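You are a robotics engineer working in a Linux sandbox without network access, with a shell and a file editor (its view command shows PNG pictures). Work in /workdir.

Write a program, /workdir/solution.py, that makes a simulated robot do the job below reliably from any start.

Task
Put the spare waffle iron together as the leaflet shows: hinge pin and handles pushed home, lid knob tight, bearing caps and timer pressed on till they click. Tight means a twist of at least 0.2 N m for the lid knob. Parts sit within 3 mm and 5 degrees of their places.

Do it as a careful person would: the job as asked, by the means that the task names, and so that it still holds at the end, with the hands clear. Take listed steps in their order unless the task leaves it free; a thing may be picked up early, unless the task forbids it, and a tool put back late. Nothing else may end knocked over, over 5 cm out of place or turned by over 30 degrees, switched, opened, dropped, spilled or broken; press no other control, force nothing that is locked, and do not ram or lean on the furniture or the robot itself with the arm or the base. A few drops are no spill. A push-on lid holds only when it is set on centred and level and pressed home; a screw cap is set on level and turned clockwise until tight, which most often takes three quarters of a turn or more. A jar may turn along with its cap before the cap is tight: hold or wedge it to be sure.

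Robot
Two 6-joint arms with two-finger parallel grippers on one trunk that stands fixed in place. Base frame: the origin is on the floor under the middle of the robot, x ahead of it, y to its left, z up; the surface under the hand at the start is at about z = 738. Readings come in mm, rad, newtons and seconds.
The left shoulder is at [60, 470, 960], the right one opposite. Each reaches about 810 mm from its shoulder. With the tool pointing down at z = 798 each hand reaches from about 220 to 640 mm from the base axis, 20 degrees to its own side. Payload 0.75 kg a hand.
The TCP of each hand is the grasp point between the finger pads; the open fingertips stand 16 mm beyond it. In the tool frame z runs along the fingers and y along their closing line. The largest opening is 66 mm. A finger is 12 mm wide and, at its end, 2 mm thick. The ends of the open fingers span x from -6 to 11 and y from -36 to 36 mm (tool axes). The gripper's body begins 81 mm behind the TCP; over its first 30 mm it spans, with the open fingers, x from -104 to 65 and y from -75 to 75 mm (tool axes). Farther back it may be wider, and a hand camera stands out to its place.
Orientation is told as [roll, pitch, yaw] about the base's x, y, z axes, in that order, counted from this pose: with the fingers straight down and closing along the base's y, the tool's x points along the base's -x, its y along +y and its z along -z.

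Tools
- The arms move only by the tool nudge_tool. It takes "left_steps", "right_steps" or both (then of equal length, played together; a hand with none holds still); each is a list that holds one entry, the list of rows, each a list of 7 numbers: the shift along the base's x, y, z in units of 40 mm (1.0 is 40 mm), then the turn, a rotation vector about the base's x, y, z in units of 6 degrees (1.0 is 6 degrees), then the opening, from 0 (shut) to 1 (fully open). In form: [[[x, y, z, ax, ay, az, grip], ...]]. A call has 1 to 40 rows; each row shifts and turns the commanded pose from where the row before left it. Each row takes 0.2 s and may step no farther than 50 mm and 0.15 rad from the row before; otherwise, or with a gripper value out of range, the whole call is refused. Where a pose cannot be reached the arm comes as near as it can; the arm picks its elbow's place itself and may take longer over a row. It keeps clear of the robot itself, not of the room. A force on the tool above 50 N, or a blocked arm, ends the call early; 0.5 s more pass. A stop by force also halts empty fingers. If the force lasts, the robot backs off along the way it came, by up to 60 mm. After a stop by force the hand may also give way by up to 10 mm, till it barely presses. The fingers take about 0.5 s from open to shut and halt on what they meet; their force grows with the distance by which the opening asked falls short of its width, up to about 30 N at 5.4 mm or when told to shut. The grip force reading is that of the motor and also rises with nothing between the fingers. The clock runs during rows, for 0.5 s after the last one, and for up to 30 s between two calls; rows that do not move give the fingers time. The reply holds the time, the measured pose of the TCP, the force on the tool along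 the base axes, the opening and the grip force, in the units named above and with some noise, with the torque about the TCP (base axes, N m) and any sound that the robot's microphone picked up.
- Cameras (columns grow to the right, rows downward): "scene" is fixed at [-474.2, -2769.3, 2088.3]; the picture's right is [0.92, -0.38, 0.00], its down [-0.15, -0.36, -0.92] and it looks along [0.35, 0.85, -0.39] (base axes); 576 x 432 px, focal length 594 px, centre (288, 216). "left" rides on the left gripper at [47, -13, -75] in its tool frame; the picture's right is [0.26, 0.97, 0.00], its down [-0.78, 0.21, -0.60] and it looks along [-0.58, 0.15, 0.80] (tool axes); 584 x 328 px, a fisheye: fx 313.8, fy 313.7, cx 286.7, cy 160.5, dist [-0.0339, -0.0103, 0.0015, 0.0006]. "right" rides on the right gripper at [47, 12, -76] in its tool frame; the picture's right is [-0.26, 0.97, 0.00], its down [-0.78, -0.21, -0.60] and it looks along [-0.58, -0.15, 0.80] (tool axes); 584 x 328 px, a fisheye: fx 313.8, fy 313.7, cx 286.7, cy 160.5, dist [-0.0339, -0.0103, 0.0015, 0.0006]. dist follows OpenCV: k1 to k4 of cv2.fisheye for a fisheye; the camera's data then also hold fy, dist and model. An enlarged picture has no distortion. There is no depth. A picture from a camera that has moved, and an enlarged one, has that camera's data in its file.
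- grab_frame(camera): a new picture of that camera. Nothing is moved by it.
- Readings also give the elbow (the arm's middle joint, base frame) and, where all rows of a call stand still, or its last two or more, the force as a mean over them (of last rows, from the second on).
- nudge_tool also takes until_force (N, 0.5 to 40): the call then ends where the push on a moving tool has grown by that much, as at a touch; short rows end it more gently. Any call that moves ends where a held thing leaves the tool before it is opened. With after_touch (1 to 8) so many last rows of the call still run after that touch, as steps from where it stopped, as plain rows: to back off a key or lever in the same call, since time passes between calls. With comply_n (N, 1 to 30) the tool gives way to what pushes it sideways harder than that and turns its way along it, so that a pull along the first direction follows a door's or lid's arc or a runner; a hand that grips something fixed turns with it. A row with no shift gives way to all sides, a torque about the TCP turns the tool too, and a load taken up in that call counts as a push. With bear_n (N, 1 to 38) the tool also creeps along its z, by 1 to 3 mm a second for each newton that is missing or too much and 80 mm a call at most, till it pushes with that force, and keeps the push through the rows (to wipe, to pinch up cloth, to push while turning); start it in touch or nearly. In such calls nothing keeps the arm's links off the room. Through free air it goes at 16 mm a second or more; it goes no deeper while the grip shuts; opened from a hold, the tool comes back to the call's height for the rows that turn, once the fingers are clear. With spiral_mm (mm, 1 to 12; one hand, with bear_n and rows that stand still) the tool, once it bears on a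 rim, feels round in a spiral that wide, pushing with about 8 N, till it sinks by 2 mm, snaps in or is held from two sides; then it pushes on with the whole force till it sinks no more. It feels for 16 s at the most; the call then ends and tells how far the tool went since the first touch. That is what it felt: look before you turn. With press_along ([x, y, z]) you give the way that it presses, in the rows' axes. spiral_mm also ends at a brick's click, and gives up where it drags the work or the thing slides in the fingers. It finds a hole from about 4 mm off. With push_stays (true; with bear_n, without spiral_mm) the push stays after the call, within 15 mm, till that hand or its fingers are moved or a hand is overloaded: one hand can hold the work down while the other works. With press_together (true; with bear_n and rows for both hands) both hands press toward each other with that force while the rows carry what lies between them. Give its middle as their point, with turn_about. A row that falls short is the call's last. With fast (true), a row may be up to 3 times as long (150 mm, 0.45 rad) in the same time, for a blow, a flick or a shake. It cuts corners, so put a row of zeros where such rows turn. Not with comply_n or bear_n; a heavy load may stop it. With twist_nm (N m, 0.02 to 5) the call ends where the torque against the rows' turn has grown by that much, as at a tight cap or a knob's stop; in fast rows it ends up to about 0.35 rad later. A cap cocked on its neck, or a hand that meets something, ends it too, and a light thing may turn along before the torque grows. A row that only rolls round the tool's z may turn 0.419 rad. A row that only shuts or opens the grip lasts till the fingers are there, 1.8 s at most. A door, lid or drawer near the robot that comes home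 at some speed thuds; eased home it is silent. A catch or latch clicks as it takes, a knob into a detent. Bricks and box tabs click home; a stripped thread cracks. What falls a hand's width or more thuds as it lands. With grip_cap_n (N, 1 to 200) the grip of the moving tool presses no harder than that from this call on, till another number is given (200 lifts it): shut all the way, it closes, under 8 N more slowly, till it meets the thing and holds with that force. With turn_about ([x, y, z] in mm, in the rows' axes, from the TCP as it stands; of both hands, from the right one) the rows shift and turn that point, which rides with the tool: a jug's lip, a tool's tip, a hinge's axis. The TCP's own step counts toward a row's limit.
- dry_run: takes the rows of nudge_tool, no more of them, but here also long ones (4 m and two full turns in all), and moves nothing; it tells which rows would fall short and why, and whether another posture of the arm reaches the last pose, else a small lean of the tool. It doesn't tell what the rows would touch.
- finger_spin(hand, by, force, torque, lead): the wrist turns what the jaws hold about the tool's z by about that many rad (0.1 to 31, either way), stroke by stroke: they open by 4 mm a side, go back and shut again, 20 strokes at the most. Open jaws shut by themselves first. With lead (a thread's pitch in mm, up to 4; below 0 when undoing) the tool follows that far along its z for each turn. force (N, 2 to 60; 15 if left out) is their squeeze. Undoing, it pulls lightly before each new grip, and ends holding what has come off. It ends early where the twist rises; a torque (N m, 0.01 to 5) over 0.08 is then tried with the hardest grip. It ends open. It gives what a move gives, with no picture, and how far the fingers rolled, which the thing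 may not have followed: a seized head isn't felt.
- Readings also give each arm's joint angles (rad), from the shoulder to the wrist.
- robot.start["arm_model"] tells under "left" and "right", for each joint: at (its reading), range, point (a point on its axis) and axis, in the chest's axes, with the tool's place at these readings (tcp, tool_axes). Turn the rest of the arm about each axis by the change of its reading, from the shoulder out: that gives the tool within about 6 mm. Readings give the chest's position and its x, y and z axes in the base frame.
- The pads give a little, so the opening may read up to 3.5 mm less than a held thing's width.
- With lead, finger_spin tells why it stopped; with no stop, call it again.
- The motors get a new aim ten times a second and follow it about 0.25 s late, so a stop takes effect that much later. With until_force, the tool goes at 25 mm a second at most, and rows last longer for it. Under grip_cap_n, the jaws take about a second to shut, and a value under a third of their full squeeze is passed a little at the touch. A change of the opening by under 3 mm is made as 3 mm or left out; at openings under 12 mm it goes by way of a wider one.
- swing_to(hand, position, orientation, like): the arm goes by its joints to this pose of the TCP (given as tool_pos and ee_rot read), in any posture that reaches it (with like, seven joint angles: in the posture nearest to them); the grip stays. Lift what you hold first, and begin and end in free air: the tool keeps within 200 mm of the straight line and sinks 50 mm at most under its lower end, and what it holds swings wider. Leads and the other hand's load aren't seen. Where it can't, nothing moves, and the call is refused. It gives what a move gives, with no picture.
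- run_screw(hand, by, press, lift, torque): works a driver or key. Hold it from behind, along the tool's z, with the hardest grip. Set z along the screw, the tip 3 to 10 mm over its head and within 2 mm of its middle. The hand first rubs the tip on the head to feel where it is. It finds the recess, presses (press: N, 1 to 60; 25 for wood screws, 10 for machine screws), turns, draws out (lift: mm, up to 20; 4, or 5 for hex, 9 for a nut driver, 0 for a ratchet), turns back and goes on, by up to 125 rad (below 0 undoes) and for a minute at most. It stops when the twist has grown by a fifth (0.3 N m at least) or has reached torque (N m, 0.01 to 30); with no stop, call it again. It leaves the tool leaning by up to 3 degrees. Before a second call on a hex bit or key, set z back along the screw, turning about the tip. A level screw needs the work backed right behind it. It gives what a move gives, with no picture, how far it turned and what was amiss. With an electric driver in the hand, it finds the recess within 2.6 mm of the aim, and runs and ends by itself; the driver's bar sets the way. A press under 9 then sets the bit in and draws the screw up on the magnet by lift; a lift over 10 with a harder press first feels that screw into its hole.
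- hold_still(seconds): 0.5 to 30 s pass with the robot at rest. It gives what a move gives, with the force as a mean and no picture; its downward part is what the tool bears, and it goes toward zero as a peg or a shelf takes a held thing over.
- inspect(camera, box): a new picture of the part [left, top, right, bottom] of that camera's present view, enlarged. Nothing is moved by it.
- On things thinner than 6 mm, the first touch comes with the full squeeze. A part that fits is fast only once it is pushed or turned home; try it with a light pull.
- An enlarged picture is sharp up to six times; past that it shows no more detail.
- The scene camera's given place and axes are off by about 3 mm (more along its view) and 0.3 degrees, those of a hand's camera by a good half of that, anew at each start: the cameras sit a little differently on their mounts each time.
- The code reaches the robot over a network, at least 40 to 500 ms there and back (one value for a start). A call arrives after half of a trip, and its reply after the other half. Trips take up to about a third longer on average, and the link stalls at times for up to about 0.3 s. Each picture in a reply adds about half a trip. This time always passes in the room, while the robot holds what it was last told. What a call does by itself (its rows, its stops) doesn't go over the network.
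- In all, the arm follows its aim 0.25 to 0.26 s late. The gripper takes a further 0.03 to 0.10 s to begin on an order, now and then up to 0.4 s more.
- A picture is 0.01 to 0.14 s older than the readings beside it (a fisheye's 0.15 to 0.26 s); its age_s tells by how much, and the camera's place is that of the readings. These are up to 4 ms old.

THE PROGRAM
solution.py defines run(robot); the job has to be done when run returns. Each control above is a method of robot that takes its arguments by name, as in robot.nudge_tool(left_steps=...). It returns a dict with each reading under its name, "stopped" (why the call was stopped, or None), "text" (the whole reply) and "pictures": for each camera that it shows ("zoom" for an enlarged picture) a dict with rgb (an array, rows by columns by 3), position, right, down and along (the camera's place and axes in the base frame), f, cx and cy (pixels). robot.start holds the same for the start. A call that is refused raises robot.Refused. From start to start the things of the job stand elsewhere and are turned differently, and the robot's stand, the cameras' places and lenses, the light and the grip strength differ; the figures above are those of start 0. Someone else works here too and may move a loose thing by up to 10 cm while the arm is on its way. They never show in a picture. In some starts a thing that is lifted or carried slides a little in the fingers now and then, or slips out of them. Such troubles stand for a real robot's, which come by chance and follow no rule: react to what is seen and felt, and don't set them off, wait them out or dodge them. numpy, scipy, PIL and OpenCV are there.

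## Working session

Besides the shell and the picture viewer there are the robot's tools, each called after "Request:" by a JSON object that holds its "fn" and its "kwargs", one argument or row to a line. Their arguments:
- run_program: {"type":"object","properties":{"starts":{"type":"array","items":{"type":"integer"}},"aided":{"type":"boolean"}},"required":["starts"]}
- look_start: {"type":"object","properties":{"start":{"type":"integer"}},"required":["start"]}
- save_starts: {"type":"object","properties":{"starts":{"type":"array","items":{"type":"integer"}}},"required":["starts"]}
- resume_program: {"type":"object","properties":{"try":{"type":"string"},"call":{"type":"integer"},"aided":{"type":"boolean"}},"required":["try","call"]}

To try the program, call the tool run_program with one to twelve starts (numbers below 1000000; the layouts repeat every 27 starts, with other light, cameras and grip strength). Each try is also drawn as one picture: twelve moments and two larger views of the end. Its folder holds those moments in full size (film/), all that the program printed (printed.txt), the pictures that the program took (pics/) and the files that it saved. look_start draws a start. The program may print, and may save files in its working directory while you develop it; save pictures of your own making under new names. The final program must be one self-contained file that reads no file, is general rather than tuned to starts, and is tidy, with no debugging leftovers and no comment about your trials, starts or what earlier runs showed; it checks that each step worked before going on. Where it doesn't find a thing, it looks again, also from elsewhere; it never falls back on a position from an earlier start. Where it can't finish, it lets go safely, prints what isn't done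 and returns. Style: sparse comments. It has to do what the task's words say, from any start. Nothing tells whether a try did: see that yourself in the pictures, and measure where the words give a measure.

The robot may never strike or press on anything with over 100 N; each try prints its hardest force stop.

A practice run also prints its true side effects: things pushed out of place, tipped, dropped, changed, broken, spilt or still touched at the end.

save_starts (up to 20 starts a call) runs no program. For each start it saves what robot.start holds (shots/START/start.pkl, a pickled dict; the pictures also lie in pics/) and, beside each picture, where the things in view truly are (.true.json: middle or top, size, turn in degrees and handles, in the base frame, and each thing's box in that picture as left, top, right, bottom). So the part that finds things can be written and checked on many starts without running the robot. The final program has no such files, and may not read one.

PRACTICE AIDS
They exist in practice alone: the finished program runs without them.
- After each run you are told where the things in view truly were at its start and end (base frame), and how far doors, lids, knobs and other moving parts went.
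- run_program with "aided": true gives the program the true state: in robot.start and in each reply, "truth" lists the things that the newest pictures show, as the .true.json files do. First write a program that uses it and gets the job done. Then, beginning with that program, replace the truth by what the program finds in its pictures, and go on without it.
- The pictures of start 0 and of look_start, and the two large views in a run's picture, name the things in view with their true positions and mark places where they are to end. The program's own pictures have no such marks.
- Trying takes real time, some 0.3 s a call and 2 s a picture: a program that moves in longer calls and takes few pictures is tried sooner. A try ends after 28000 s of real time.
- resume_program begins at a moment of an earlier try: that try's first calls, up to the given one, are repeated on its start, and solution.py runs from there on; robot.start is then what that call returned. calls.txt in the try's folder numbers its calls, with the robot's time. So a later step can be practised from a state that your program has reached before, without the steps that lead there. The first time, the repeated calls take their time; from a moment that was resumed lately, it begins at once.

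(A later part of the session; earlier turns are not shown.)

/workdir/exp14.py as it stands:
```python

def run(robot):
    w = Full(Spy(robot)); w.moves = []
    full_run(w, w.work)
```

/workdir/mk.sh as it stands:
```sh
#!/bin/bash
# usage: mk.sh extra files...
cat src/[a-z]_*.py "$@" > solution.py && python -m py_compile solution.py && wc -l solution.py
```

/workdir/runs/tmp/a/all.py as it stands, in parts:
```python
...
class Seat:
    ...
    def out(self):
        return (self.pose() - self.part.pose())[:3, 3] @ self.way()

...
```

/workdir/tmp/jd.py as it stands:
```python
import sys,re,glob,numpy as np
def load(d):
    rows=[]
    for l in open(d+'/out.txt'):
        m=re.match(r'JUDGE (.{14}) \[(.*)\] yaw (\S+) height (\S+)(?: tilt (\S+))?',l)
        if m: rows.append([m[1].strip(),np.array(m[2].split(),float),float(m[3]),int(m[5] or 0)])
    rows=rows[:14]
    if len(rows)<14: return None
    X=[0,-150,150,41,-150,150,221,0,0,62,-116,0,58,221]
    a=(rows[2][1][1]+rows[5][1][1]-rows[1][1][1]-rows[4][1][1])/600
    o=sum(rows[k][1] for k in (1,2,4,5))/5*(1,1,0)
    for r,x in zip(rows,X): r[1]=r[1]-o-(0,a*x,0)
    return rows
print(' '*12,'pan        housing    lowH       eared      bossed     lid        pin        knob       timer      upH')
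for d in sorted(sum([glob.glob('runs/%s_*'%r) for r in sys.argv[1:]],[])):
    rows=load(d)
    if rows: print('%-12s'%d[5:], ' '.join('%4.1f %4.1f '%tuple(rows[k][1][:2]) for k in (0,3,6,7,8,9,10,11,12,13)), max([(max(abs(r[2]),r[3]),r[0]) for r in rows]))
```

Request:
{"fn": "save_starts", "kwargs": {
  "starts": [1020,1021,1022,1023,1024,1025,1026,1027,1028,1029,1030,1031,1032,1033,1034,1035,1036,1037,1038,1039]
}}

```text
shots/1020: start.pkl, pics/000_scene.true.json, pics/000_right.true.json, pics/000_left.true.json
shots/1021: start.pkl, pics/000_scene.true.json, pics/000_right.true.json, pics/000_left.true.json
shots/1022: start.pkl, pics/000_scene.true.json, pics/000_right.true.json, pics/000_left.true.json
shots/1023: start.pkl, pics/000_scene.true.json, pics/000_right.true.json, pics/000_left.true.json
shots/1024: start.pkl, pics/000_scene.true.json, pics/000_right.true.json, pics/000_left.true.json
shots/1025: start.pkl, pics/000_scene.true.json, pics/000_right.true.json, pics/000_left.true.json
shots/1026: start.pkl, pics/000_scene.true.json, pics/000_right.true.json, pics/000_left.true.json
shots/1027: start.pkl, pics/000_scene.true.json, pics/000_right.true.json, pics/000_left.true.json
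shots/1028: start.pkl, pics/000_scene.true.json, pics/000_right.true.json, pics/000_left.true.json
shots/1029: start.pkl, pics/000_scene.true.json, pics/000_right.true.json, pics/000_left.true.json
shots/1030: start.pkl, pics/000_scene.true.json, pics/000_right.true.json, pics/000_left.true.json
shots/1031: start.pkl, pics/000_scene.true.json, pics/000_right.true.json, pics/000_left.true.json
shots/1032: start.pkl, pics/000_scene.true.json, pics/000_right.true.json, pics/000_left.true.json
shots/1033: start.pkl, pics/000_scene.true.json, pics/000_right.true.json, pics/000_left.true.json
shots/1034: start.pkl, pics/000_scene.true.json, pics/000_right.true.json, pics/000_left.true.json
shots/1035: start.pkl, pics/000_scene.true.json, pics/000_right.true.json, pics/000_left.true.json
shots/1036: start.pkl, pics/000_scene.true.json, pics/000_right.true.json, pics/000_left.true.json
shots/1037: start.pkl, pics/000_scene.true.json, pics/000_right.true.json, pics/000_left.true.json
shots/1038: start.pkl, pics/000_scene.true.json, pics/000_right.true.json, pics/000_left.true.json
shots/1039: start.pkl, pics/000_scene.true.json, pics/000_right.true.json, pics/000_left.true.json
```

Request:
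{"fn": "save_starts", "kwargs": {
  "starts": [1040,1041,1042,1043,1044,1045,1046,1047,1048,1049,1050,1051,1052,1053,1054,1055,1056,1057,79,83]
}}

```text
shots/1040: start.pkl, pics/000_scene.true.json, pics/000_right.true.json, pics/000_left.true.json
shots/1041: start.pkl, pics/000_scene.true.json, pics/000_right.true.json, pics/000_left.true.json
shots/1042: start.pkl, pics/000_scene.true.json, pics/000_right.true.json, pics/000_left.true.json
shots/1043: start.pkl, pics/000_scene.true.json, pics/000_right.true.json, pics/000_left.true.json
shots/1044: start.pkl, pics/000_scene.true.json, pics/000_right.true.json, pics/000_left.true.json
shots/1045: start.pkl, pics/000_scene.true.json, pics/000_right.true.json, pics/000_left.true.json
shots/1046: start.pkl, pics/000_scene.true.json, pics/000_right.true.json, pics/000_left.true.json
shots/1047: start.pkl, pics/000_scene.true.json, pics/000_right.true.json, pics/000_left.true.json
shots/1048: start.pkl, pics/000_scene.true.json, pics/000_right.true.json, pics/000_left.true.json
shots/1049: start.pkl, pics/000_scene.true.json, pics/000_right.true.json, pics/000_left.true.json
shots/1050: start.pkl, pics/000_scene.true.json, pics/000_right.true.json, pics/000_left.true.json
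shots/1051: start.pkl, pics/000_scene.true.json, pics/000_right.true.json, pics/000_left.true.json
shots/1052: start.pkl, pics/000_scene.true.json, pics/000_right.true.json, pics/000_left.true.json
shots/1053: start.pkl, pics/000_scene.true.json, pics/000_right.true.json, pics/000_left.true.json
shots/1054: start.pkl, pics/000_scene.true.json, pics/000_right.true.json, pics/000_left.true.json
shots/1055: start.pkl, pics/000_scene.true.json, pics/000_right.true.json, pics/000_left.true.json
shots/1056: start.pkl, pics/000_scene.true.json, pics/000_right.true.json, pics/000_left.true.json
shots/1057: start.pkl, pics/000_scene.true.json, pics/000_right.true.json, pics/000_left.true.json
shots/79: start.pkl, pics/000_scene.true.json, pics/000_right.true.json, pics/000_left.true.json
shots/83: start.pkl, pics/000_scene.true.json, pics/000_right.true.json, pics/000_left.true.json
```

```bash
cd /workdir; python - <<'EOF'
import glob,cv2,numpy as np
R=[]
for d in glob.glob('shots/*'):
    s=int(d.split('/')[1])
    for h in ('right','left'):
        im=cv2.imread(f'{d}/pics/000_{h}.png'); g=im.astype(np.float32).mean(2)
        b=cv2.GaussianBlur(g,(0,0),1.5); gr=np.hypot(*np.gradient(g)); gb=np.hypot(*np.gradient(b))
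        m=gb>np.percentile(gb,98)
        R.append((s,h[0],np.percentile(g[:200,150:430],70),(cv2.blur(im,(3,3)).min(2)>248).mean(),np.median(np.abs(cv2.Laplacian(g,-1)))/np.percentile(g,70)*100,gr[m].mean()/gb[m].mean()))
f=lambda k,sg:print([(r[0],r[1],round(float(r[k]),2)) for r in sorted(R,key=lambda r:sg*r[k])[:10]],'median',np.median([r[k] for r in R]).round(2))
print('bright');f(2,-1);print('sat');f(3,-1);print('dark');f(2,1);print('noise');f(4,-1);print('blur');f(5,1)
EOF
```

```text
bright
[(79, 'r', 254.67), (1002, 'r', 236.0), (23, 'r', 233.33), (1029, 'r', 233.0), (1047, 'l', 229.67), (10, 'r', 227.67), (25, 'r', 219.33), (1004, 'r', 218.67), (1051, 'r', 218.33), (22, 'l', 216.67)] median 169.33
sat
[(79, 'r', 0.44), (23, 'r', 0.14), (10, 'r', 0.13), (83, 'r', 0.11), (1002, 'r', 0.08), (1041, 'r', 0.05), (22, 'r', 0.05), (1004, 'r', 0.04), (1029, 'r', 0.04), (1055, 'l', 0.04)] median 0.0
dark
[(1056, 'r', 113.0), (1027, 'r', 118.33), (1018, 'r', 124.33), (1040, 'r', 127.67), (3, 'l', 128.33), (17, 'r', 132.33), (1031, 'l', 132.33), (24, 'l', 132.67), (1033, 'l', 133.0), (12, 'l', 134.67)] median 169.33
noise
[(1052, 'l', 4.45), (1056, 'r', 4.07), (3, 'l', 3.89), (1008, 'r', 3.87), (1023, 'r', 3.67), (24, 'r', 3.67), (1016, 'r', 3.61), (20, 'l', 3.58), (17, 'r', 3.53), (1018, 'r', 3.5)] median 1.94
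blur
[(1006, 'l', 1.36), (54, 'l', 1.37), (1015, 'r', 1.38), (1053, 'l', 1.39), (24, 'l', 1.4), (1024, 'r', 1.42), (15, 'r', 1.43), (23, 'l', 1.43), (1045, 'r', 1.43), (12, 'l', 1.43)] median 1.59
```

```bash
cd /workdir; python - <<'EOF'
import re
for s in (72,82,83,77):
    t=open(f'runs/064_start{s}/out.txt').read()
    for m in re.finditer(r'TROUBLE.*',t):
        seg=t[max(0,m.start()-1500):m.end()+3000]
        seg=t[m.end():m.end()+3500].split('Trouble:')[0]
        print(s,m.group(0)[:70],'|',' '.join(re.findall(r', in (\w+)',seg)))
EOF
./mk.sh src/dev_log.py exp14.py
```

```text
72 TROUBLE c303 Trouble('the bearing cap is not where it was') | prepare  | 
72 TROUBLE c783 Trouble('the left hand does not reach') | <lambda> do_ste | 
82 TROUBLE c429 Trouble('the drip pan is not where it was') | <lambda> do | 
82 TROUBLE c581 Trouble('the housing slipped out') | <lambda> do_step fit | 
82 TROUBLE c1042 Trouble('the right hand does not reach') | <lambda> do_s | 
83 TROUBLE c484 Trouble('the hands do not both get at the housing') | <la | 
77 TROUBLE c397 Trouble('the frame is not where it was') | prepare bring_ | 
3869 solution.py
```

```bash
cd /workdir; for s in 72 82 83 77; do grep -h "TROUBLE" runs/064_start$s/out.txt | cut -c1-190; done; grep -B14 "TROUBLE c1042" runs/064_start82/out.txt | cut -c1-150; grep -B8 "TROUBLE c397" runs/064_start77/out.txt | cut -c1-150
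```

```text
TROUBLE c303 Trouble('the bearing cap is not where it was') | prepare park shift_to take take reach_for sight
TROUBLE c783 Trouble('the left hand does not reach') | <lambda> do_step fit_eared stage_eared slide glide
TROUBLE c429 Trouble('the drip pan is not where it was') | <lambda> do_step fit_pan
TROUBLE c581 Trouble('the housing slipped out') | <lambda> do_step fit_housing bring_by_both carry send send
TROUBLE c1042 Trouble('the right hand does not reach') | <lambda> do_step fit_pin plug_in install release let_go draw_back glide
TROUBLE c484 Trouble('the hands do not both get at the housing') | <lambda> do_step fit_housing bring_by_both
TROUBLE c397 Trouble('the frame is not where it was') | prepare bring_frame pull_frame sight
    v1038 r hinge pin     ok  m0.73 n 82 s 2.8 d(-0.6 -1.2 -1.1 | -2.5 -0.2 1.0) err [ 5.24  2.64 -0.41] 1.2
    v1038 r frame         ok  m0.73 n147 s11.8 d(0.2 0.4 -0.8 | 0.0 0.1 0.1) err [6.55 3.44 0.25] 0.3
    v1038 r lid           ok  m0.81 n135 s 4.8 d(0.3 -0.8 0.2 | -0.4 -0.1 -0.1) err [3.99 3.49 1.66] -0.2
    v1038 r housing       ok  m0.80 n101 s13.2 d(0.9 0.0 -0.1 | 0.1 -0.1 0.1) err [4.87 2.23 1.84] 0.2
    v1038 r drip pan      ok  m0.78 n 98 s13.0 d(-0.2 1.1 0.3 | -0.0 -0.1 -0.2) err [ 5.34  3.45 -0.15] 0.8
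    v1038 r eared grid    ok  m0.69 n 14 s 1.1 d(0.0 0.3 -0.1 | 0.0 -0.0 -0.1) err [5.25 2.6  1.59] 0.0
    v1039 l hinge pin     ok  m0.70 n 41 s25.1 d(1.9 2.3 -0.2 | 1.9 -0.6 -2.0) err [ 6.66  1.57 -0.78] 0.3
    v1039 l frame         ok  m0.71 n382 s 2.4 d(0.1 0.1 -0.0 | 0.0 -0.1 0.1) err [6.35 3.15 0.19] 0.4
    v1039 l lid           ok  m0.74 n221 s 8.4 d(-0.8 0.6 -0.2 | -0.0 -0.0 -0.0) err [4.66 3.59 1.44] -0.1
    v1039 l bearing cap   ok  m0.84 n203 s 0.9 d(-0.2 0.2 0.1 | 0.1 -0.2 -0.1) err [5.73 3.36 0.75] 0.0
    v1039 l housing       ok  m0.72 n122 s 2.5 d(-0.3 0.1 -0.1 | 0.1 -0.0 -0.1) err [5.24 2.59 1.77] 0.2
    v1039 l drip pan      ok  m0.84 n104 s 2.4 d(0.8 0.1 0.4 | -0.1 -0.1 -0.1) err [ 5.8   3.7  -0.11] 0.7
    v1039 l bossed grid   ok  m0.78 n 31 s 0.5 d(0.1 0.1 -0.0 | 0.1 -0.1 0.0) err [5.1  3.41 1.9 ] -0.0
   REPORT c1039 hinge pin vs seat (0.2 1.3 -2.0 | -1.2 -0.4 0.1) truth [422.0, 5.0, 889.0] z[878.0, 900.0] yaw -96.0 tilt 4
TROUBLE c1042 Trouble('the right hand does not reach') | <lambda> do_step fit_pin plug_in install release let_go draw_back glide
      adv c388 r F8.0 left 28.7 off (27.6 -11.6 2.3 | 1.1 -2.3 0.0) w49.5 f[34.  8. -3.] dq[5.2 0.5 2.1 2.  1.9 2.6]
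    v389 r frame         ok  m0.65 n354 s10.9 d(0.3 1.9 1.2 | 0.4 0.1 0.0) err [ 6.16 -4.79  1.71] 0.3
      adv c390 r F8.0 left -28.8 off (-28.2 6.9 -3.6 | -1.3 2.1 1.2) w49.9 f[2. 2. 2.] dq[ 0.1  0.6  0.4  0.4  0.2 -0.1]
    v391 r frame         BAD m0.14 n365 s 1.1 d(-2.6 3.3 0.1 | -0.0 0.0 -1.2) err [-54.11  10.05   1.71] 0.3
    v397 r frame         BAD m0.56 n266 s43.3 d(1.9 53.3 2.0 | 0.8 -0.1 0.1) err [-54.11  10.05   1.71] 0.3
    v397 r frame         BAD m0.52 n265 s23.6 d(2.4 53.3 1.1 | 0.5 -0.2 0.0) err [-54.11  10.05   1.71] 0.3
    v397 r frame         BAD m0.56 n265 s16.2 d(2.3 53.4 1.0 | 0.4 -0.4 0.2) err [-54.11  10.05   1.71] 0.3
LOST c397 frame
TROUBLE c397 Trouble('the frame is not where it was') | prepare bring_frame pull_frame sight
```

Request:
{"fn": "run_program", "kwargs": {
  "starts": [79,1002,1029,1047,1056,1027,1018,1052,1008,1006,1015,1023],
  "aided": true
}}

```text
start 79: the program ran to its end; ended at 3431 s after 1706 calls; force stops 0; side effects: none; picture: runs/068_start79/film.png
truly, at the start (base frame, mm): waffle iron frame middle [619.0, -230.0, 797.0], turned -92.0 degrees; drip pan middle [689.0, -692.0, 761.0], turned 6.0 degrees; bearing block middle [559.0, 180.0, 765.0], turned -174.0 degrees; bearing block middle [453.0, -147.0, 765.0], turned -77.0 degrees; iron housing middle [397.0, 122.0, 770.0], turned -95.0 degrees; eared waffle grid middle [651.0, 49.0, 758.0], turned -93.0 degrees; bossed waffle grid middle [734.0, 281.0, 774.0], turned 121.0 degrees; iron lid middle [373.0, -629.0, 768.0], turned -95.0 degrees; hinge pin middle [329.0, -317.0, 755.0], turned 128.0 degrees; iron handle middle [422.0, -311.0, 755.0], turned 120.0 degrees; iron handle middle [506.0, -720.0, 755.0], turned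 -92.0 degrees; bearing cap middle [386.0, -159.0, 763.0], turned -112.0 degrees; bearing cap middle [305.0, -216.0, 763.0], turned 163.0 degrees; lid knob middle [365.0, -221.0, 756.0], turned -153.0 degrees; clip-on timer middle [618.0, -463.0, 755.0], turned 82.0 degrees
truly, at the end (base frame, mm): waffle iron frame middle [377.0, -127.0, 797.0], turned -96.0 degrees; drip pan middle [378.0, -127.0, 779.0], turned -96.0 degrees; bearing block middle [392.0, 22.0, 857.0], turned 84.0 degrees; bearing block middle [363.0, -276.0, 857.0], turned 84.0 degrees; iron housing middle [374.0, -167.0, 876.0], turned -96.0 degrees; eared waffle grid middle [378.0, -126.0, 867.0], turned -95.0 degrees; iron lid middle [372.0, -188.0, 904.0], turned -95.0 degrees; hinge pin middle [375.0, -10.0, 891.0], turned -95.0 degrees; iron handle middle [356.0, -346.0, 871.0], turned -96.0 degrees; iron handle middle [357.0, -346.0, 902.0], turned -95.0 degrees; bearing cap middle [391.0, 22.0, 868.0], turned -96.0 degrees; bearing cap middle [362.0, -277.0, 867.0], turned -96.0 degrees; lid knob middle [377.0, -125.0, 926.0], turned -152.0 degrees; clip-on timer middle [372.0, -183.0, 926.0], turned -96.0 degrees
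truly, parts that move: high chair tray turns from 0 (shut) to 95 (open) degrees: -0 at the start, -0 to -0 on the way, -0 at the end
Trying again: the bossed grid is too far out to be lifted.
Trying again: the timer is not where it was.

start 1002: the program ran to its end; ended at 2179 s after 1192 calls; force stops 0; side effects: none; picture: runs/068_start1002/film.png
truly, at the start (base frame, mm): waffle iron frame middle [618.0, -188.0, 800.0], turned -90.0 degrees; drip pan middle [723.0, -656.0, 764.0], turned -155.0 degrees; bearing block middle [316.0, -112.0, 768.0], turned -37.0 degrees; bearing block middle [393.0, -385.0, 768.0], turned 3.0 degrees; iron housing middle [408.0, 216.0, 773.0], turned -91.0 degrees; eared waffle grid middle [636.0, 100.0, 761.0], turned -90.0 degrees; bossed waffle grid middle [674.0, 314.0, 777.0], turned 77.0 degrees; iron lid middle [388.0, -639.0, 771.0], turned -92.0 degrees; hinge pin middle [348.0, -264.0, 758.0], turned -71.0 degrees; iron handle middle [473.0, -294.0, 758.0], turned -78.0 degrees; iron handle middle [649.0, -466.0, 758.0], turned -37.0 degrees; bearing cap middle [447.0, -36.0, 766.0], turned -110.0 degrees; bearing cap middle [318.0, -356.0, 766.0], turned -24.0 degrees; lid knob middle [384.0, -97.0, 759.0], turned 172.0 degrees; clip-on timer middle [446.0, -193.0, 758.0], turned -122.0 degrees
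truly, at the end (base frame, mm): waffle iron frame middle [389.0, -138.0, 800.0], turned -94.0 degrees; drip pan middle [389.0, -139.0, 782.0], turned -95.0 degrees; bearing block middle [378.0, -288.0, 860.0], turned -95.0 degrees; iron housing middle [386.0, -178.0, 879.0], turned -95.0 degrees; eared waffle grid middle [389.0, -137.0, 871.0], turned -95.0 degrees; bossed waffle grid middle [389.0, -137.0, 906.0], turned 39.0 degrees; iron lid middle [384.0, -200.0, 907.0], turned -95.0 degrees; hinge pin middle [385.0, -21.0, 894.0], turned -95.0 degrees; iron handle middle [372.0, -358.0, 874.0], turned -95.0 degrees; iron handle middle [372.0, -358.0, 906.0], turned -95.0 degrees; bearing cap middle [378.0, -288.0, 871.0], turned -95.0 degrees; bearing cap middle [401.0, 11.0, 871.0], turned -95.0 degrees; lid knob middle [389.0, -137.0, 929.0], turned 137.0 degrees; clip-on timer middle [385.0, -196.0, 930.0], turned -95.0 degrees
truly, parts that move: high chair tray turns from 0 (shut) to 95 (open) degrees: -0 at the start, -0 to -0 on the way, -0 at the end

start 1029: the program ran to its end; ended at 2202 s after 1028 calls; force stops 0; side effects: iron lid on the floor; picture: runs/068_start1029/film.png
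truly, at the start (base frame, mm): waffle iron frame middle [618.0, -188.0, 800.0], turned -90.0 degrees; drip pan middle [723.0, -656.0, 764.0], turned -155.0 degrees; bearing block middle [316.0, -112.0, 768.0], turned -37.0 degrees; bearing block middle [393.0, -385.0, 768.0], turned 3.0 degrees; iron housing middle [408.0, 216.0, 773.0], turned -91.0 degrees; eared waffle grid middle [636.0, 101.0, 761.0], turned -90.0 degrees; bossed waffle grid middle [674.0, 314.0, 777.0], turned 77.0 degrees; iron lid middle [388.0, -639.0, 771.0], turned -92.0 degrees; hinge pin middle [348.0, -264.0, 758.0], turned -71.0 degrees; iron handle middle [473.0, -294.0, 758.0], turned -78.0 degrees; iron handle middle [650.0, -466.0, 758.0], turned -37.0 degrees; bearing cap middle [447.0, -36.0, 766.0], turned -110.0 degrees; bearing cap middle [318.0, -356.0, 766.0], turned -24.0 degrees; lid knob middle [384.0, -97.0, 759.0], turned 172.0 degrees; clip-on timer middle [446.0, -193.0, 758.0], turned -122.0 degrees
truly, at the end (base frame, mm): waffle iron frame middle [391.0, -137.0, 800.0], turned -94.0 degrees; drip pan middle [392.0, -138.0, 782.0], turned -94.0 degrees; bearing block middle [401.0, 13.0, 860.0], turned 86.0 degrees; iron housing middle [389.0, -177.0, 879.0], turned -93.0 degrees; eared waffle grid middle [392.0, -136.0, 871.0], turned -94.0 degrees; bossed waffle grid middle [391.0, -135.0, 906.0], turned 30.0 degrees; hinge pin middle [325.0, -762.0, 758.0], turned -179.0 degrees; iron handle middle [378.0, -357.0, 874.0], turned -93.0 degrees; iron handle middle [650.0, -466.0, 758.0], turned -37.0 degrees; bearing cap middle [382.0, -287.0, 871.0], turned -94.0 degrees; bearing cap middle [401.0, 13.0, 871.0], turned -94.0 degrees; lid knob middle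 [444.0, -782.0, 759.0], turned 36.0 degrees; clip-on timer middle [463.0, -711.0, 758.0], turned 120.0 degrees
truly, parts that move: high chair tray turns from 0 (shut) to 95 (open) degrees: -0 at the start, -0 to -0 on the way, -0 at the end
Trying again: the lid slipped out.

start 1047: the program ran to its end; ended at 2329 s after 1237 calls; force stops 0; side effects: none; picture: runs/068_start1047/film.png
truly, at the start (base frame, mm): waffle iron frame middle [607.0, -197.0, 789.0], turned -96.0 degrees; drip pan middle [664.0, -625.0, 753.0], turned -178.0 degrees; bearing block middle [298.0, -60.0, 757.0], turned 121.0 degrees; bearing block middle [329.0, -298.0, 757.0], turned -100.0 degrees; iron housing middle [412.0, 197.0, 762.0], turned -93.0 degrees; eared waffle grid middle [639.0, 113.0, 750.0], turned -95.0 degrees; bossed waffle grid middle [716.0, 320.0, 766.0], turned 104.0 degrees; iron lid middle [326.0, -590.0, 760.0], turned -98.0 degrees; hinge pin middle [429.0, -105.0, 747.0], turned 15.0 degrees; iron handle middle [420.0, -350.0, 747.0], turned -170.0 degrees; iron handle middle [526.0, -467.0, 747.0], turned 164.0 degrees; bearing cap middle [436.0, -207.0, 755.0], turned 80.0 degrees; bearing cap middle [350.0, -167.0, 755.0], turned -69.0 degrees; lid knob middle [263.0, -115.0, 748.0], turned 38.0 degrees; clip-on timer middle [445.0, -281.0, 747.0], turned -84.0 degrees
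truly, at the end (base frame, mm): waffle iron frame middle [346.0, -136.0, 789.0], turned -97.0 degrees; drip pan middle [346.0, -135.0, 771.0], turned 83.0 degrees; bearing block middle [329.0, -285.0, 849.0], turned -97.0 degrees; iron housing middle [342.0, -176.0, 868.0], turned -97.0 degrees; eared waffle grid middle [346.0, -135.0, 859.0], turned -97.0 degrees; bossed waffle grid middle [347.0, -135.0, 895.0], turned 58.0 degrees; iron lid middle [339.0, -197.0, 896.0], turned -97.0 degrees; hinge pin middle [346.0, -19.0, 883.0], turned -96.0 degrees; iron handle middle [321.0, -356.0, 863.0], turned -97.0 degrees; iron handle middle [321.0, -355.0, 894.0], turned -96.0 degrees; bearing cap middle [363.0, 13.0, 859.0], turned 83.0 degrees; bearing cap middle [329.0, -285.0, 859.0], turned -96.0 degrees; lid knob middle [347.0, -135.0, 918.0], turned -5.0 degrees; clip-on timer middle [340.0, -193.0, 918.0], turned -97.0 degrees
truly, parts that move: high chair tray turns from 0 (shut) to 95 (open) degrees: -0 at the start, -0 to -0 on the way, -0 at the end
Trying again: the fingers missed the handle.
Trying again: the handle is not where it was.
Trying again: the bossed grid is too far out to be lifted.

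start 1056: the program ran to its end; ended at 2320 s after 1293 calls; force stops 0; side effects: none; picture: runs/068_start1056/film.png
truly, at the start (base frame, mm): waffle iron frame middle [618.0, -188.0, 800.0], turned -90.0 degrees; drip pan middle [723.0, -656.0, 764.0], turned -155.0 degrees; bearing block middle [316.0, -112.0, 768.0], turned -37.0 degrees; bearing block middle [393.0, -385.0, 768.0], turned 3.0 degrees; iron housing middle [408.0, 216.0, 773.0], turned -91.0 degrees; eared waffle grid middle [636.0, 100.0, 761.0], turned -90.0 degrees; bossed waffle grid middle [674.0, 314.0, 777.0], turned 77.0 degrees; iron lid middle [388.0, -639.0, 771.0], turned -92.0 degrees; hinge pin middle [348.0, -264.0, 758.0], turned -71.0 degrees; iron handle middle [473.0, -294.0, 758.0], turned -78.0 degrees; iron handle middle [649.0, -466.0, 758.0], turned -37.0 degrees; bearing cap middle [447.0, -36.0, 766.0], turned -110.0 degrees; bearing cap middle [318.0, -356.0, 766.0], turned -24.0 degrees; lid knob middle [384.0, -97.0, 759.0], turned 172.0 degrees; clip-on timer middle [446.0, -193.0, 758.0], turned -122.0 degrees
truly, at the end (base frame, mm): waffle iron frame middle [389.0, -138.0, 800.0], turned -92.0 degrees; drip pan middle [389.0, -139.0, 782.0], turned -92.0 degrees; bearing block middle [395.0, 12.0, 860.0], turned 88.0 degrees; iron housing middle [387.0, -178.0, 879.0], turned -92.0 degrees; eared waffle grid middle [388.0, -137.0, 871.0], turned -92.0 degrees; bossed waffle grid middle [389.0, -136.0, 906.0], turned 34.0 degrees; iron lid middle [386.0, -199.0, 907.0], turned -92.0 degrees; hinge pin middle [380.0, -20.0, 894.0], turned -92.0 degrees; iron handle middle [380.0, -358.0, 874.0], turned -92.0 degrees; bearing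 cap middle [383.0, -288.0, 871.0], turned -92.0 degrees; bearing cap middle [394.0, 12.0, 871.0], turned -93.0 degrees; lid knob middle [389.0, -136.0, 929.0], turned 139.0 degrees; clip-on timer middle [387.0, -195.0, 929.0], turned -93.0 degrees
truly, parts that move: high chair tray turns from 0 (shut) to 95 (open) degrees: -0 at the start, -0 to -0 on the way, -0 at the end
Trying again: the bearing block is not where it was.

start 1027: the program ran to its end; ended at 2754 s after 1301 calls; force stops 0; side effects: none; picture: runs/068_start1027/film.png
truly, at the start (base frame, mm): waffle iron frame middle [635.0, -116.0, 795.0], turned -85.0 degrees; drip pan middle [701.0, -568.0, 759.0], turned 25.0 degrees; bearing block middle [434.0, -18.0, 763.0], turned -117.0 degrees; bearing block middle [462.0, -115.0, 763.0], turned -97.0 degrees; iron housing middle [371.0, 271.0, 767.0], turned -84.0 degrees; eared waffle grid middle [628.0, 184.0, 755.0], turned -86.0 degrees; bossed waffle grid middle [669.0, 393.0, 772.0], turned -89.0 degrees; iron lid middle [447.0, -562.0, 766.0], turned -86.0 degrees; hinge pin middle [456.0, -183.0, 753.0], turned -80.0 degrees; iron handle middle [457.0, -282.0, 753.0], turned -134.0 degrees; iron handle middle [742.0, -358.0, 753.0], turned 100.0 degrees; bearing cap middle [363.0, -200.0, 761.0], turned -23.0 degrees; bearing cap middle [391.0, -82.0, 761.0], turned -168.0 degrees; lid knob middle [329.0, -304.0, 753.0], turned 129.0 degrees; clip-on timer middle [313.0, -25.0, 753.0], turned -69.0 degrees
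truly, at the end (base frame, mm): waffle iron frame middle [407.0, -143.0, 795.0], turned -87.0 degrees; drip pan middle [407.0, -143.0, 777.0], turned 93.0 degrees; bearing block middle [400.0, 7.0, 855.0], turned 93.0 degrees; iron housing middle [409.0, -183.0, 873.0], turned -87.0 degrees; eared waffle grid middle [407.0, -142.0, 865.0], turned -87.0 degrees; bossed waffle grid middle [407.0, -143.0, 900.0], turned -129.0 degrees; iron lid middle [411.0, -206.0, 901.0], turned -87.0 degrees; hinge pin middle [389.0, -27.0, 888.0], turned -88.0 degrees; iron handle middle [418.0, -363.0, 868.0], turned -88.0 degrees; iron handle middle [419.0, -364.0, 900.0], turned -87.0 degrees; bearing cap middle [400.0, 7.0, 865.0], turned -87.0 degrees; lid knob middle [407.0, -143.0, 924.0], turned 123.0 degrees; clip-on timer middle [411.0, -201.0, 923.0], turned -87.0 degrees
truly, parts that move: high chair tray turns from 0 (shut) to 95 (open) degrees: -0 at the start, -0 to -0 on the way, -0 at the end
Trying again: the fingers missed the lid knob.
Trying again: the lid knob is not where it was.

start 1018: the program ran to its end; ended at 2341 s after 1323 calls; force stops 0; side effects: none; picture: runs/068_start1018/film.png
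truly, at the start (base frame, mm): waffle iron frame middle [680.0, -195.0, 796.0], turned -86.0 degrees; drip pan middle [760.0, -642.0, 760.0], turned -115.0 degrees; bearing block middle [437.0, -152.0, 764.0], turned 159.0 degrees; bearing block middle [476.0, -312.0, 764.0], turned 89.0 degrees; iron housing middle [407.0, 137.0, 769.0], turned -84.0 degrees; eared waffle grid middle [665.0, 93.0, 757.0], turned -88.0 degrees; bossed waffle grid middle [733.0, 333.0, 773.0], turned -69.0 degrees; iron lid middle [480.0, -598.0, 767.0], turned -89.0 degrees; hinge pin middle [645.0, -455.0, 754.0], turned -28.0 degrees; iron handle middle [548.0, -303.0, 754.0], turned -95.0 degrees; iron handle middle [509.0, -215.0, 754.0], turned -153.0 degrees; bearing cap middle [531.0, -126.0, 762.0], turned 4.0 degrees; bearing cap middle [405.0, -277.0, 762.0], turned 162.0 degrees; lid knob middle [486.0, -363.0, 755.0], turned -97.0 degrees; clip-on timer middle [755.0, -457.0, 754.0], turned -169.0 degrees
truly, at the end (base frame, mm): waffle iron frame middle [426.0, -137.0, 796.0], turned -88.0 degrees; drip pan middle [425.0, -138.0, 778.0], turned -87.0 degrees; iron housing middle [428.0, -177.0, 874.0], turned -88.0 degrees; eared waffle grid middle [426.0, -136.0, 866.0], turned -87.0 degrees; iron lid middle [429.0, -198.0, 903.0], turned -87.0 degrees; hinge pin middle [407.0, -21.0, 890.0], turned -87.0 degrees; iron handle middle [435.0, -360.0, 870.0], turned -88.0 degrees; iron handle middle [436.0, -357.0, 901.0], turned -88.0 degrees; bearing cap middle [420.0, 12.0, 866.0], turned -87.0 degrees; bearing cap middle [432.0, -287.0, 866.0], turned 92.0 degrees; lid knob middle [427.0, -136.0, 925.0], turned -89.0 degrees; clip-on timer middle [429.0,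 -194.0, 925.0], turned -88.0 degrees
truly, parts that move: high chair tray turns from 0 (shut) to 95 (open) degrees: -0 at the start, -0 to -0 on the way, -0 at the end
Trying again: the bearing block has moved.
Trying again: the bossed grid is too far out to be lifted.
Trying again: the right hand was stopped on its way.

start 1052: the program ran to its end; ended at 3484 s after 1398 calls; force stops 0; side effects: iron lid on the floor; picture: runs/068_start1052/film.png
truly, at the start (base frame, mm): waffle iron frame middle [639.0, -233.0, 795.0], turned -90.0 degrees; drip pan middle [706.0, -733.0, 759.0], turned -134.0 degrees; bearing block middle [479.0, -287.0, 763.0], turned -92.0 degrees; bearing block middle [469.0, -169.0, 763.0], turned -13.0 degrees; iron housing middle [399.0, 172.0, 767.0], turned -90.0 degrees; eared waffle grid middle [644.0, 44.0, 755.0], turned -91.0 degrees; bossed waffle grid middle [716.0, 267.0, 771.0], turned -88.0 degrees; iron lid middle [397.0, -610.0, 766.0], turned -88.0 degrees; hinge pin middle [365.0, -285.0, 753.0], turned -26.0 degrees; iron handle middle [551.0, -477.0, 753.0], turned -69.0 degrees; iron handle middle [691.0, -496.0, 753.0], turned -54.0 degrees; bearing cap middle [408.0, -146.0, 761.0], turned 93.0 degrees; bearing cap middle [384.0, -92.0, 761.0], turned -97.0 degrees; lid knob middle [331.0, -371.0, 753.0], turned -118.0 degrees; clip-on timer middle [429.0, -379.0, 753.0], turned 14.0 degrees
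truly, at the end (base frame, mm): waffle iron frame middle [398.0, -130.0, 795.0], turned -93.0 degrees; drip pan middle [398.0, -129.0, 777.0], turned -93.0 degrees; bearing block middle [406.0, 20.0, 855.0], turned 87.0 degrees; bearing block middle [390.0, -280.0, 855.0], turned 87.0 degrees; iron housing middle [396.0, -170.0, 873.0], turned -93.0 degrees; eared waffle grid middle [398.0, -128.0, 865.0], turned -93.0 degrees; bossed waffle grid middle [398.0, -127.0, 900.0], turned -131.0 degrees; iron lid middle [-236.0, -465.0, 25.0], turned -179.0 degrees; hinge pin middle [450.0, -714.0, 753.0], turned -1.0 degrees; iron handle middle [387.0, -350.0, 868.0], turned -93.0 degrees; iron handle middle [691.0, -496.0, 753.0], turned -54.0 degrees; bearing cap middle [406.0, 20.0, 865.0], turned 87.0 degrees; bearing cap middle [390.0, -280.0, 865.0], turned -93.0 degrees; lid knob middle [539.0, -556.0, 753.0], turned -148.0 degrees; clip-on timer middle [389.0, -753.0, 753.0], turned -60.0 degrees
truly, parts that move: high chair tray turns from 0 (shut) to 95 (open) degrees: -0 at the start, -0 to -0 on the way, -0 at the end
Trying again: the bossed grid is too far out to be lifted.
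Trying again: the lid slipped out.
Trying again: the lid is not where it was.
Trying again: the lid is not where it was.
Trying again: the lid is not where it was.
Trying again: the lid is not where it was.

start 1008: the program ran to its end; ended at 2374 s after 1366 calls; force stops 0; side effects: none; picture: runs/068_start1008/film.png
truly, at the start (base frame, mm): waffle iron frame middle [596.0, -82.0, 788.0], turned -95.0 degrees; drip pan middle [670.0, -544.0, 752.0], turned 143.0 degrees; bearing block middle [257.0, -110.0, 756.0], turned 9.0 degrees; bearing block middle [425.0, -63.0, 756.0], turned 155.0 degrees; iron housing middle [377.0, 347.0, 761.0], turned -95.0 degrees; eared waffle grid middle [678.0, 252.0, 749.0], turned -89.0 degrees; bossed waffle grid middle [710.0, 470.0, 765.0], turned -9.0 degrees; iron lid middle [346.0, -464.0, 759.0], turned -94.0 degrees; hinge pin middle [262.0, -194.0, 746.0], turned 176.0 degrees; iron handle middle [640.0, -313.0, 746.0], turned 177.0 degrees; iron handle middle [532.0, -351.0, 746.0], turned 145.0 degrees; bearing cap middle [320.0, -166.0, 754.0], turned 28.0 degrees; bearing cap middle [409.0, 8.0, 754.0], turned 26.0 degrees; lid knob middle [346.0, -43.0, 747.0], turned 52.0 degrees; clip-on timer middle [424.0, -198.0, 746.0], turned 148.0 degrees
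truly, at the end (base frame, mm): waffle iron frame middle [347.0, -135.0, 788.0], turned -96.0 degrees; drip pan middle [346.0, -136.0, 770.0], turned -96.0 degrees; bearing block middle [364.0, 14.0, 848.0], turned 84.0 degrees; bearing block middle [331.0, -284.0, 848.0], turned 84.0 degrees; iron housing middle [343.0, -175.0, 867.0], turned -96.0 degrees; eared waffle grid middle [347.0, -134.0, 859.0], turned -97.0 degrees; bossed waffle grid middle [348.0, -134.0, 894.0], turned -78.0 degrees; iron lid middle [340.0, -196.0, 895.0], turned -96.0 degrees; hinge pin middle [347.0, -17.0, 882.0], turned -96.0 degrees; iron handle middle [323.0, -353.0, 893.0], turned -96.0 degrees; iron handle middle [324.0, -354.0, 862.0], turned -96.0 degrees; bearing cap middle [331.0, -284.0, 858.0], turned 84.0 degrees; bearing cap middle [363.0, 14.0, 858.0], turned 84.0 degrees; lid knob middle [348.0, -134.0, 917.0], turned 17.0 degrees; clip-on timer middle [341.0, -191.0, 917.0], turned -97.0 degrees
truly, parts that move: high chair tray turns from 0 (shut) to 95 (open) degrees: -0 at the start, -0 to -0 on the way, -0 at the end
Trying again: the bossed grid is not where it was.
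Trying again: no hand gets at the bossed grid.

start 1006: the program ran to its end; ended at 2666 s after 1374 calls; force stops 0; side effects: none; picture: runs/068_start1006/film.png
truly, at the start (base frame, mm): waffle iron frame middle [626.0, -63.0, 789.0], turned -88.0 degrees; drip pan middle [749.0, -523.0, 753.0], turned 115.0 degrees; bearing block middle [473.0, 48.0, 757.0], turned 44.0 degrees; bearing block middle [476.0, -40.0, 757.0], turned -113.0 degrees; iron housing middle [381.0, 319.0, 761.0], turned -92.0 degrees; eared waffle grid middle [633.0, 212.0, 749.0], turned -89.0 degrees; bossed waffle grid middle [725.0, 408.0, 766.0], turned 0.0 degrees; iron lid middle [420.0, -496.0, 760.0], turned -90.0 degrees; hinge pin middle [323.0, -167.0, 747.0], turned -9.0 degrees; iron handle middle [411.0, -219.0, 747.0], turned 132.0 degrees; iron handle middle [581.0, -342.0, 747.0], turned -41.0 degrees; bearing cap middle [345.0, 5.0, 755.0], turned -80.0 degrees; bearing cap middle [374.0, -58.0, 755.0], turned 144.0 degrees; lid knob middle [281.0, 52.0, 747.0], turned -7.0 degrees; clip-on timer middle [434.0, -140.0, 747.0], turned -72.0 degrees
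truly, at the end (base frame, mm): waffle iron frame middle [387.0, -134.0, 789.0], turned -105.0 degrees; drip pan middle [387.0, -134.0, 771.0], turned 75.0 degrees; bearing block middle [425.0, 11.0, 849.0], turned 75.0 degrees; bearing block middle [349.0, -279.0, 849.0], turned 75.0 degrees; iron housing middle [377.0, -173.0, 867.0], turned -105.0 degrees; eared waffle grid middle [387.0, -133.0, 859.0], turned -105.0 degrees; bossed waffle grid middle [388.0, -133.0, 895.0], turned -52.0 degrees; iron lid middle [371.0, -193.0, 896.0], turned -105.0 degrees; hinge pin middle [404.0, -18.0, 882.0], turned -104.0 degrees; iron handle middle [332.0, -347.0, 863.0], turned -105.0 degrees; iron handle middle [331.0, -347.0, 894.0], turned -105.0 degrees; bearing cap middle [425.0, 11.0, 859.0], turned 75.0 degrees; bearing cap middle [349.0, -279.0, 859.0], turned 75.0 degrees; lid knob middle [388.0, -133.0, 918.0], turned -91.0 degrees; clip-on timer middle [373.0, -189.0, 918.0], turned -105.0 degrees
truly, parts that move: high chair tray turns from 0 (shut) to 95 (open) degrees: -0 at the start, -0 to -0 on the way, -0 at the end
Trying again: the timer is not where it was.

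start 1015: the program ran to its end; ended at 2405 s after 1378 calls; force stops 0; side effects: none; picture: runs/068_start1015/film.png
truly, at the start (base frame, mm): waffle iron frame middle [616.0, -162.0, 799.0], turned -94.0 degrees; drip pan middle [598.0, -672.0, 763.0], turned -3.0 degrees; bearing block middle [408.0, -106.0, 767.0], turned 27.0 degrees; bearing block middle [337.0, -53.0, 767.0], turned -94.0 degrees; iron housing middle [391.0, 234.0, 771.0], turned -96.0 degrees; eared waffle grid middle [636.0, 134.0, 759.0], turned -93.0 degrees; bossed waffle grid middle [756.0, 351.0, 776.0], turned 146.0 degrees; iron lid middle [350.0, -552.0, 770.0], turned -92.0 degrees; hinge pin middle [434.0, -305.0, 757.0], turned -112.0 degrees; iron handle middle [507.0, -428.0, 757.0], turned -63.0 degrees; iron handle middle [664.0, -429.0, 757.0], turned 78.0 degrees; bearing cap middle [325.0, -242.0, 765.0], turned 76.0 degrees; bearing cap middle [340.0, -106.0, 765.0], turned -103.0 degrees; lid knob middle [311.0, -162.0, 757.0], turned -68.0 degrees; clip-on timer middle [386.0, -179.0, 757.0], turned 143.0 degrees
truly, at the end (base frame, mm): waffle iron frame middle [368.0, -131.0, 799.0], turned -95.0 degrees; drip pan middle [367.0, -132.0, 781.0], turned 85.0 degrees; bearing block middle [355.0, -281.0, 859.0], turned 85.0 degrees; iron housing middle [365.0, -171.0, 877.0], turned -95.0 degrees; eared waffle grid middle [368.0, -130.0, 869.0], turned -95.0 degrees; bossed waffle grid middle [368.0, -130.0, 905.0], turned 94.0 degrees; iron lid middle [363.0, -192.0, 906.0], turned -95.0 degrees; hinge pin middle [364.0, -14.0, 892.0], turned -94.0 degrees; iron handle middle [349.0, -351.0, 873.0], turned -95.0 degrees; iron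 handle middle [350.0, -350.0, 904.0], turned -95.0 degrees; bearing cap middle [355.0, -281.0, 869.0], turned 85.0 degrees; bearing cap middle [381.0, 18.0, 869.0], turned 85.0 degrees; lid knob middle [368.0, -130.0, 928.0], turned -51.0 degrees; clip-on timer middle [363.0, -188.0, 928.0], turned -95.0 degrees
truly, parts that move: high chair tray turns from 0 (shut) to 95 (open) degrees: -0 at the start, -0 to -0 on the way, -0 at the end
Trying again: the bearing block is not where it was.
Trying again: the bossed grid is too far out to be lifted.

start 1023: the program ran to its end; ended at 2644 s after 1298 calls; force stops 0; side effects: none; picture: runs/068_start1023/film.png
truly, at the start (base frame, mm): waffle iron frame middle [633.0, -211.0, 801.0], turned -84.0 degrees; drip pan middle [691.0, -685.0, 765.0], turned -79.0 degrees; bearing block middle [437.0, -111.0, 769.0], turned -101.0 degrees; bearing block middle [483.0, -187.0, 769.0], turned -83.0 degrees; iron housing middle [367.0, 201.0, 774.0], turned -83.0 degrees; eared waffle grid middle [614.0, 105.0, 762.0], turned -84.0 degrees; bossed waffle grid middle [598.0, 346.0, 778.0], turned -77.0 degrees; iron lid middle [440.0, -622.0, 772.0], turned -85.0 degrees; hinge pin middle [359.0, -319.0, 759.0], turned -109.0 degrees; iron handle middle [478.0, -350.0, 759.0], turned -101.0 degrees; iron handle middle [589.0, -448.0, 759.0], turned -9.0 degrees; bearing cap middle [454.0, -45.0, 767.0], turned -74.0 degrees; bearing cap middle [315.0, -118.0, 767.0], turned -178.0 degrees; lid knob middle [429.0, -172.0, 760.0], turned 180.0 degrees; clip-on timer middle [705.0, -468.0, 759.0], turned -68.0 degrees
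truly, at the end (base frame, mm): waffle iron frame middle [391.0, -141.0, 801.0], turned -84.0 degrees; drip pan middle [392.0, -141.0, 783.0], turned -84.0 degrees; bearing block middle [375.0, 8.0, 861.0], turned -83.0 degrees; iron housing middle [396.0, -181.0, 880.0], turned -84.0 degrees; eared waffle grid middle [391.0, -141.0, 871.0], turned -83.0 degrees; bossed waffle grid middle [391.0, -141.0, 907.0], turned -165.0 degrees; iron lid middle [397.0, -202.0, 908.0], turned -84.0 degrees; hinge pin middle [365.0, -27.0, 895.0], turned -83.0 degrees; iron handle middle [416.0, -360.0, 875.0], turned -84.0 degrees; iron handle middle [415.0, -360.0, 906.0], turned -84.0 degrees; bearing cap middle [408.0, -290.0, 871.0], turned 96.0 degrees; bearing cap middle [375.0, 8.0, 871.0], turned -83.0 degrees; lid knob middle [391.0, -141.0, 930.0], turned 180.0 degrees; clip-on timer middle [397.0, -198.0, 930.0], turned -84.0 degrees
truly, parts that move: high chair tray turns from 0 (shut) to 95 (open) degrees: -0 at the start, -0 to -0 on the way, -0 at the end
Trying again: the eared grid slipped out.
```

```bash
cd /workdir; python tmp/jd.py 068 | cut -c1-150; for s in 1029 1052; do echo == $s; awk '/attempt done=9 lid/{f=1} f' runs/068_start$s/out.txt | grep -v " frame \| housing \| drip pan \| bearing \| eared grid \| timer \| handle \| hinge pin \| lid knob \| bossed grid " | awk '{print} /TROUBLE/{exit}' | cut -c1-210; done; grep -n "def fit_lid" -A22 src/m_job.py | cut -d- -f2-
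```

```text
             pan        housing    lowH       eared      bossed     lid        pin        knob       timer      upH
068_start1002 -0.6 -0.3  -0.5 -0.5   0.0 -2.2  -0.6 -0.3  -0.6 -0.3   0.1 -1.0  -0.1  0.9  -0.6 -0.3   0.8 -0.2   0.0 -2.2  (1.0, 'timer')
068_start1006 -0.0  0.0  -0.7  0.4  -1.0  2.0  -1.0 -0.3  -1.2  0.7  -1.4 -0.2  -0.5 -0.6  -1.2  0.7  -1.0  0.7  -0.8  1.0  (1.0, 'hinge pin')
068_start1008  1.1 -0.7  -0.8  0.2  -0.8 -0.6  -1.0  0.1  -1.1  1.1  -1.1 -0.6  -1.4  1.3  -1.1  1.1  -1.4 -0.1  -1.7 -1.7  (1.0, 'timer')
068_start1015 -1.1  0.9  -0.9  0.5  -0.2  0.2  -1.0 -0.1  -1.0 -0.1  -1.3  0.3  -0.2 -1.2  -1.0 -0.1  -0.5 -0.0  -1.3  1.2  (1.0, 'hinge pin')
068_start1018 -1.1  1.3  -1.1  1.0   2.0  2.1  -1.2  0.3  -1.1  1.3  -1.6  1.3  -0.8 -1.9  -1.1  1.3  -0.8  1.5  -0.9  3.2  (1.0, 'lid')
068_start1023 -0.0 -1.7  -0.6 -0.0  -0.5  0.6   0.1 -0.7   0.1 -0.7  -1.1 -1.3  -0.0 -1.2   0.1 -0.7  -0.4 -0.8  -0.6 -0.4  (1.0, 'hinge pin')
068_start1027  0.0 -0.0  -0.9 -0.1  -0.7 -0.5  -1.0  0.1   0.0  0.0   0.6  0.7  -0.8  1.1   0.0  0.0   0.4  1.0   0.3  0.4  (3, 'hinge pin')
068_start1029 -0.8 -0.5  -0.9  1.6  -0.5  4.1  -1.0  1.5  -1.9  0.5  140.2 -919.2  744.4 -9.4  639.8 98.5  509.9 112.7  -0.5  4.1  (146.0, 'timer')
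068_start1047 -1.0  0.4  -0.8  1.6   0.4  3.5  -1.0  0.4  -1.1  1.4  -1.1  1.3  -0.1 -1.2  -1.1  1.4  -0.5  1.8  -0.6  3.3  (1.0, 'hinge pin')
068_start1052  1.0  0.1  -0.9  0.1  -0.7  0.5  -2.0 -0.1  -3.0 -0.2  305.2 -615.6  696.3 95.3  418.0 163.1  564.9 23.6  -0.7  0.5  (176, 'lid')
068_start1056 -0.9 -0.5  -0.9 -1.1  -0.8 -2.0  -0.9 -1.5  -1.9 -0.6  -1.4 -1.4  -1.6 -0.5  -1.9 -0.6  -0.7 -0.6  -1.8 -2.0  (1.0, 'timer')
068_start79  -0.2  0.3  -1.0  0.4  -1.1  0.8  -1.2  0.2  -2.0 -0.9  -1.4  0.6  -0.2 -1.6  -2.0 -0.9  -1.6  0.1  -1.2  1.8  (1.0, 'lid')
== 1029
#### attempt done=9 lid c782 t1470 cpu156
## saved s9 782
== take lid right c782 r 374 tilt 0 slant 0
    v784 r lid           ok  m0.73 n344 s 1.8 d(0.8 -0.3 0.8 | 0.0 0.0 0.0) err [ 6.69  5.22 -1.05] 0.7
      adv c788 r F0.0 left 0.1 off (-0.2 0.1 0.1 | -0.1 0.0 -0.1) w50.8 f[ 0. -0.  4.] dq[-0.2  0.8  0.9  0.4 -0.6 -0.7]
      wide v791 r lid           near 0.72 n247 far 0.75 n255 gain 0.04 d(0.2 0.3 -0.4 | 0.1 0.1 -0.0)
    v791 r lid           ok  m0.76 n246 s13.7 d(1.5 -0.5 -5.7 | -0.3 -1.8 0.0) err [5.14 4.4  5.34] 0.7
   held w35.8 (0.0 0.0 2.7 | 1.5 0.2 -0.0)
   !! call 793 nudge_tool {'stopped': 'stopped in row 40 (right hand): the held thing left the tool; the commanded pose is now the measured one'}
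TROUBLE c793 Trouble('the lid slipped out') | <lambda> do_step fit_lid install line_up make_way travel send send
== 1052
#### attempt done=9 lid c867 t1823 cpu173
## saved s9 867
== take lid right c867 r 362 tilt 0 slant 0
    v869 r lid           ok  m0.69 n342 s 3.4 d(1.2 0.1 0.8 | 0.1 0.1 0.1) err [-5.44 -7.83 -0.73] -0.9
      adv c873 r F0.0 left 0.7 off (-1.2 0.1 0.7 | 0.3 0.2 -0.2) w51.0 f[-1.  1.  4.] dq[ 0.3  0.7  0.3 -0.4 -0.3  0.7]
      wide v876 r lid           near 0.75 n245 far 0.75 n245 gain 0.00 d(0.0 -0.0 0.0 | 0.0 0.0 0.0)
    v876 r lid           ok  m0.75 n245 s 0.8 d(0.4 0.1 0.1 | 0.7 -0.1 0.3) err [-6.   -7.36  1.72] -0.6
   held w35.6 (-1.1 -0.2 0.5 | 0.1 -0.9 -0.3)
   !! call 877 nudge_tool {'stopped': 'stopped in row 5 (right hand): the held thing left the tool; the commanded pose is now the measured one'}
TROUBLE c877 Trouble('the lid slipped out') | <lambda> do_step fit_lid install line_up make_way travel send send
177:    def fit_lid(self, seat):
        """The lid goes over the grid's stud first, then its knuckle is swayed in between the lugs."""
        x, y = apply(inv(self.housing.pose()), self.of_kind(BOSSED)[0].pose()[:3, 3])[:2]
        stud = Seat(LID, self.housing, flat(x, y, 30, y / 116), 25, mouth=seat.mouth, short=19, over=55)
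        stud.part = self.lid

        def go_in(arm):
            if not self.enter(arm, stud):
                return False
            self.play(arm, [stud.pose(19 - k / 4) @ flat(0, 0, 0, 2.5 * DEG * np.sin(k * np.pi / 4))
                            @ inv(self.lid.local) for k in range(1, 37)])
            self.study(arm, seat, 2.0)
            self.report(seat)
            if apply(inv(seat.pose()) @ self.lid.pose(), (-116, 0, 0))[2] > 15:
                return False
            self.advance(arm, lambda: seat.tool(), -EZ, 6.0, 2.0, step=3.0)
            self.true_up(arm, seat, 0.9, (58, 0, 0))
            return seat.out() < 3
        self.install(stud, [self.right], go_in)
        self.report(seat)
        self.insist(seat, 2.0, 4.0, 3)

    def fit_pin(self, seat):
```

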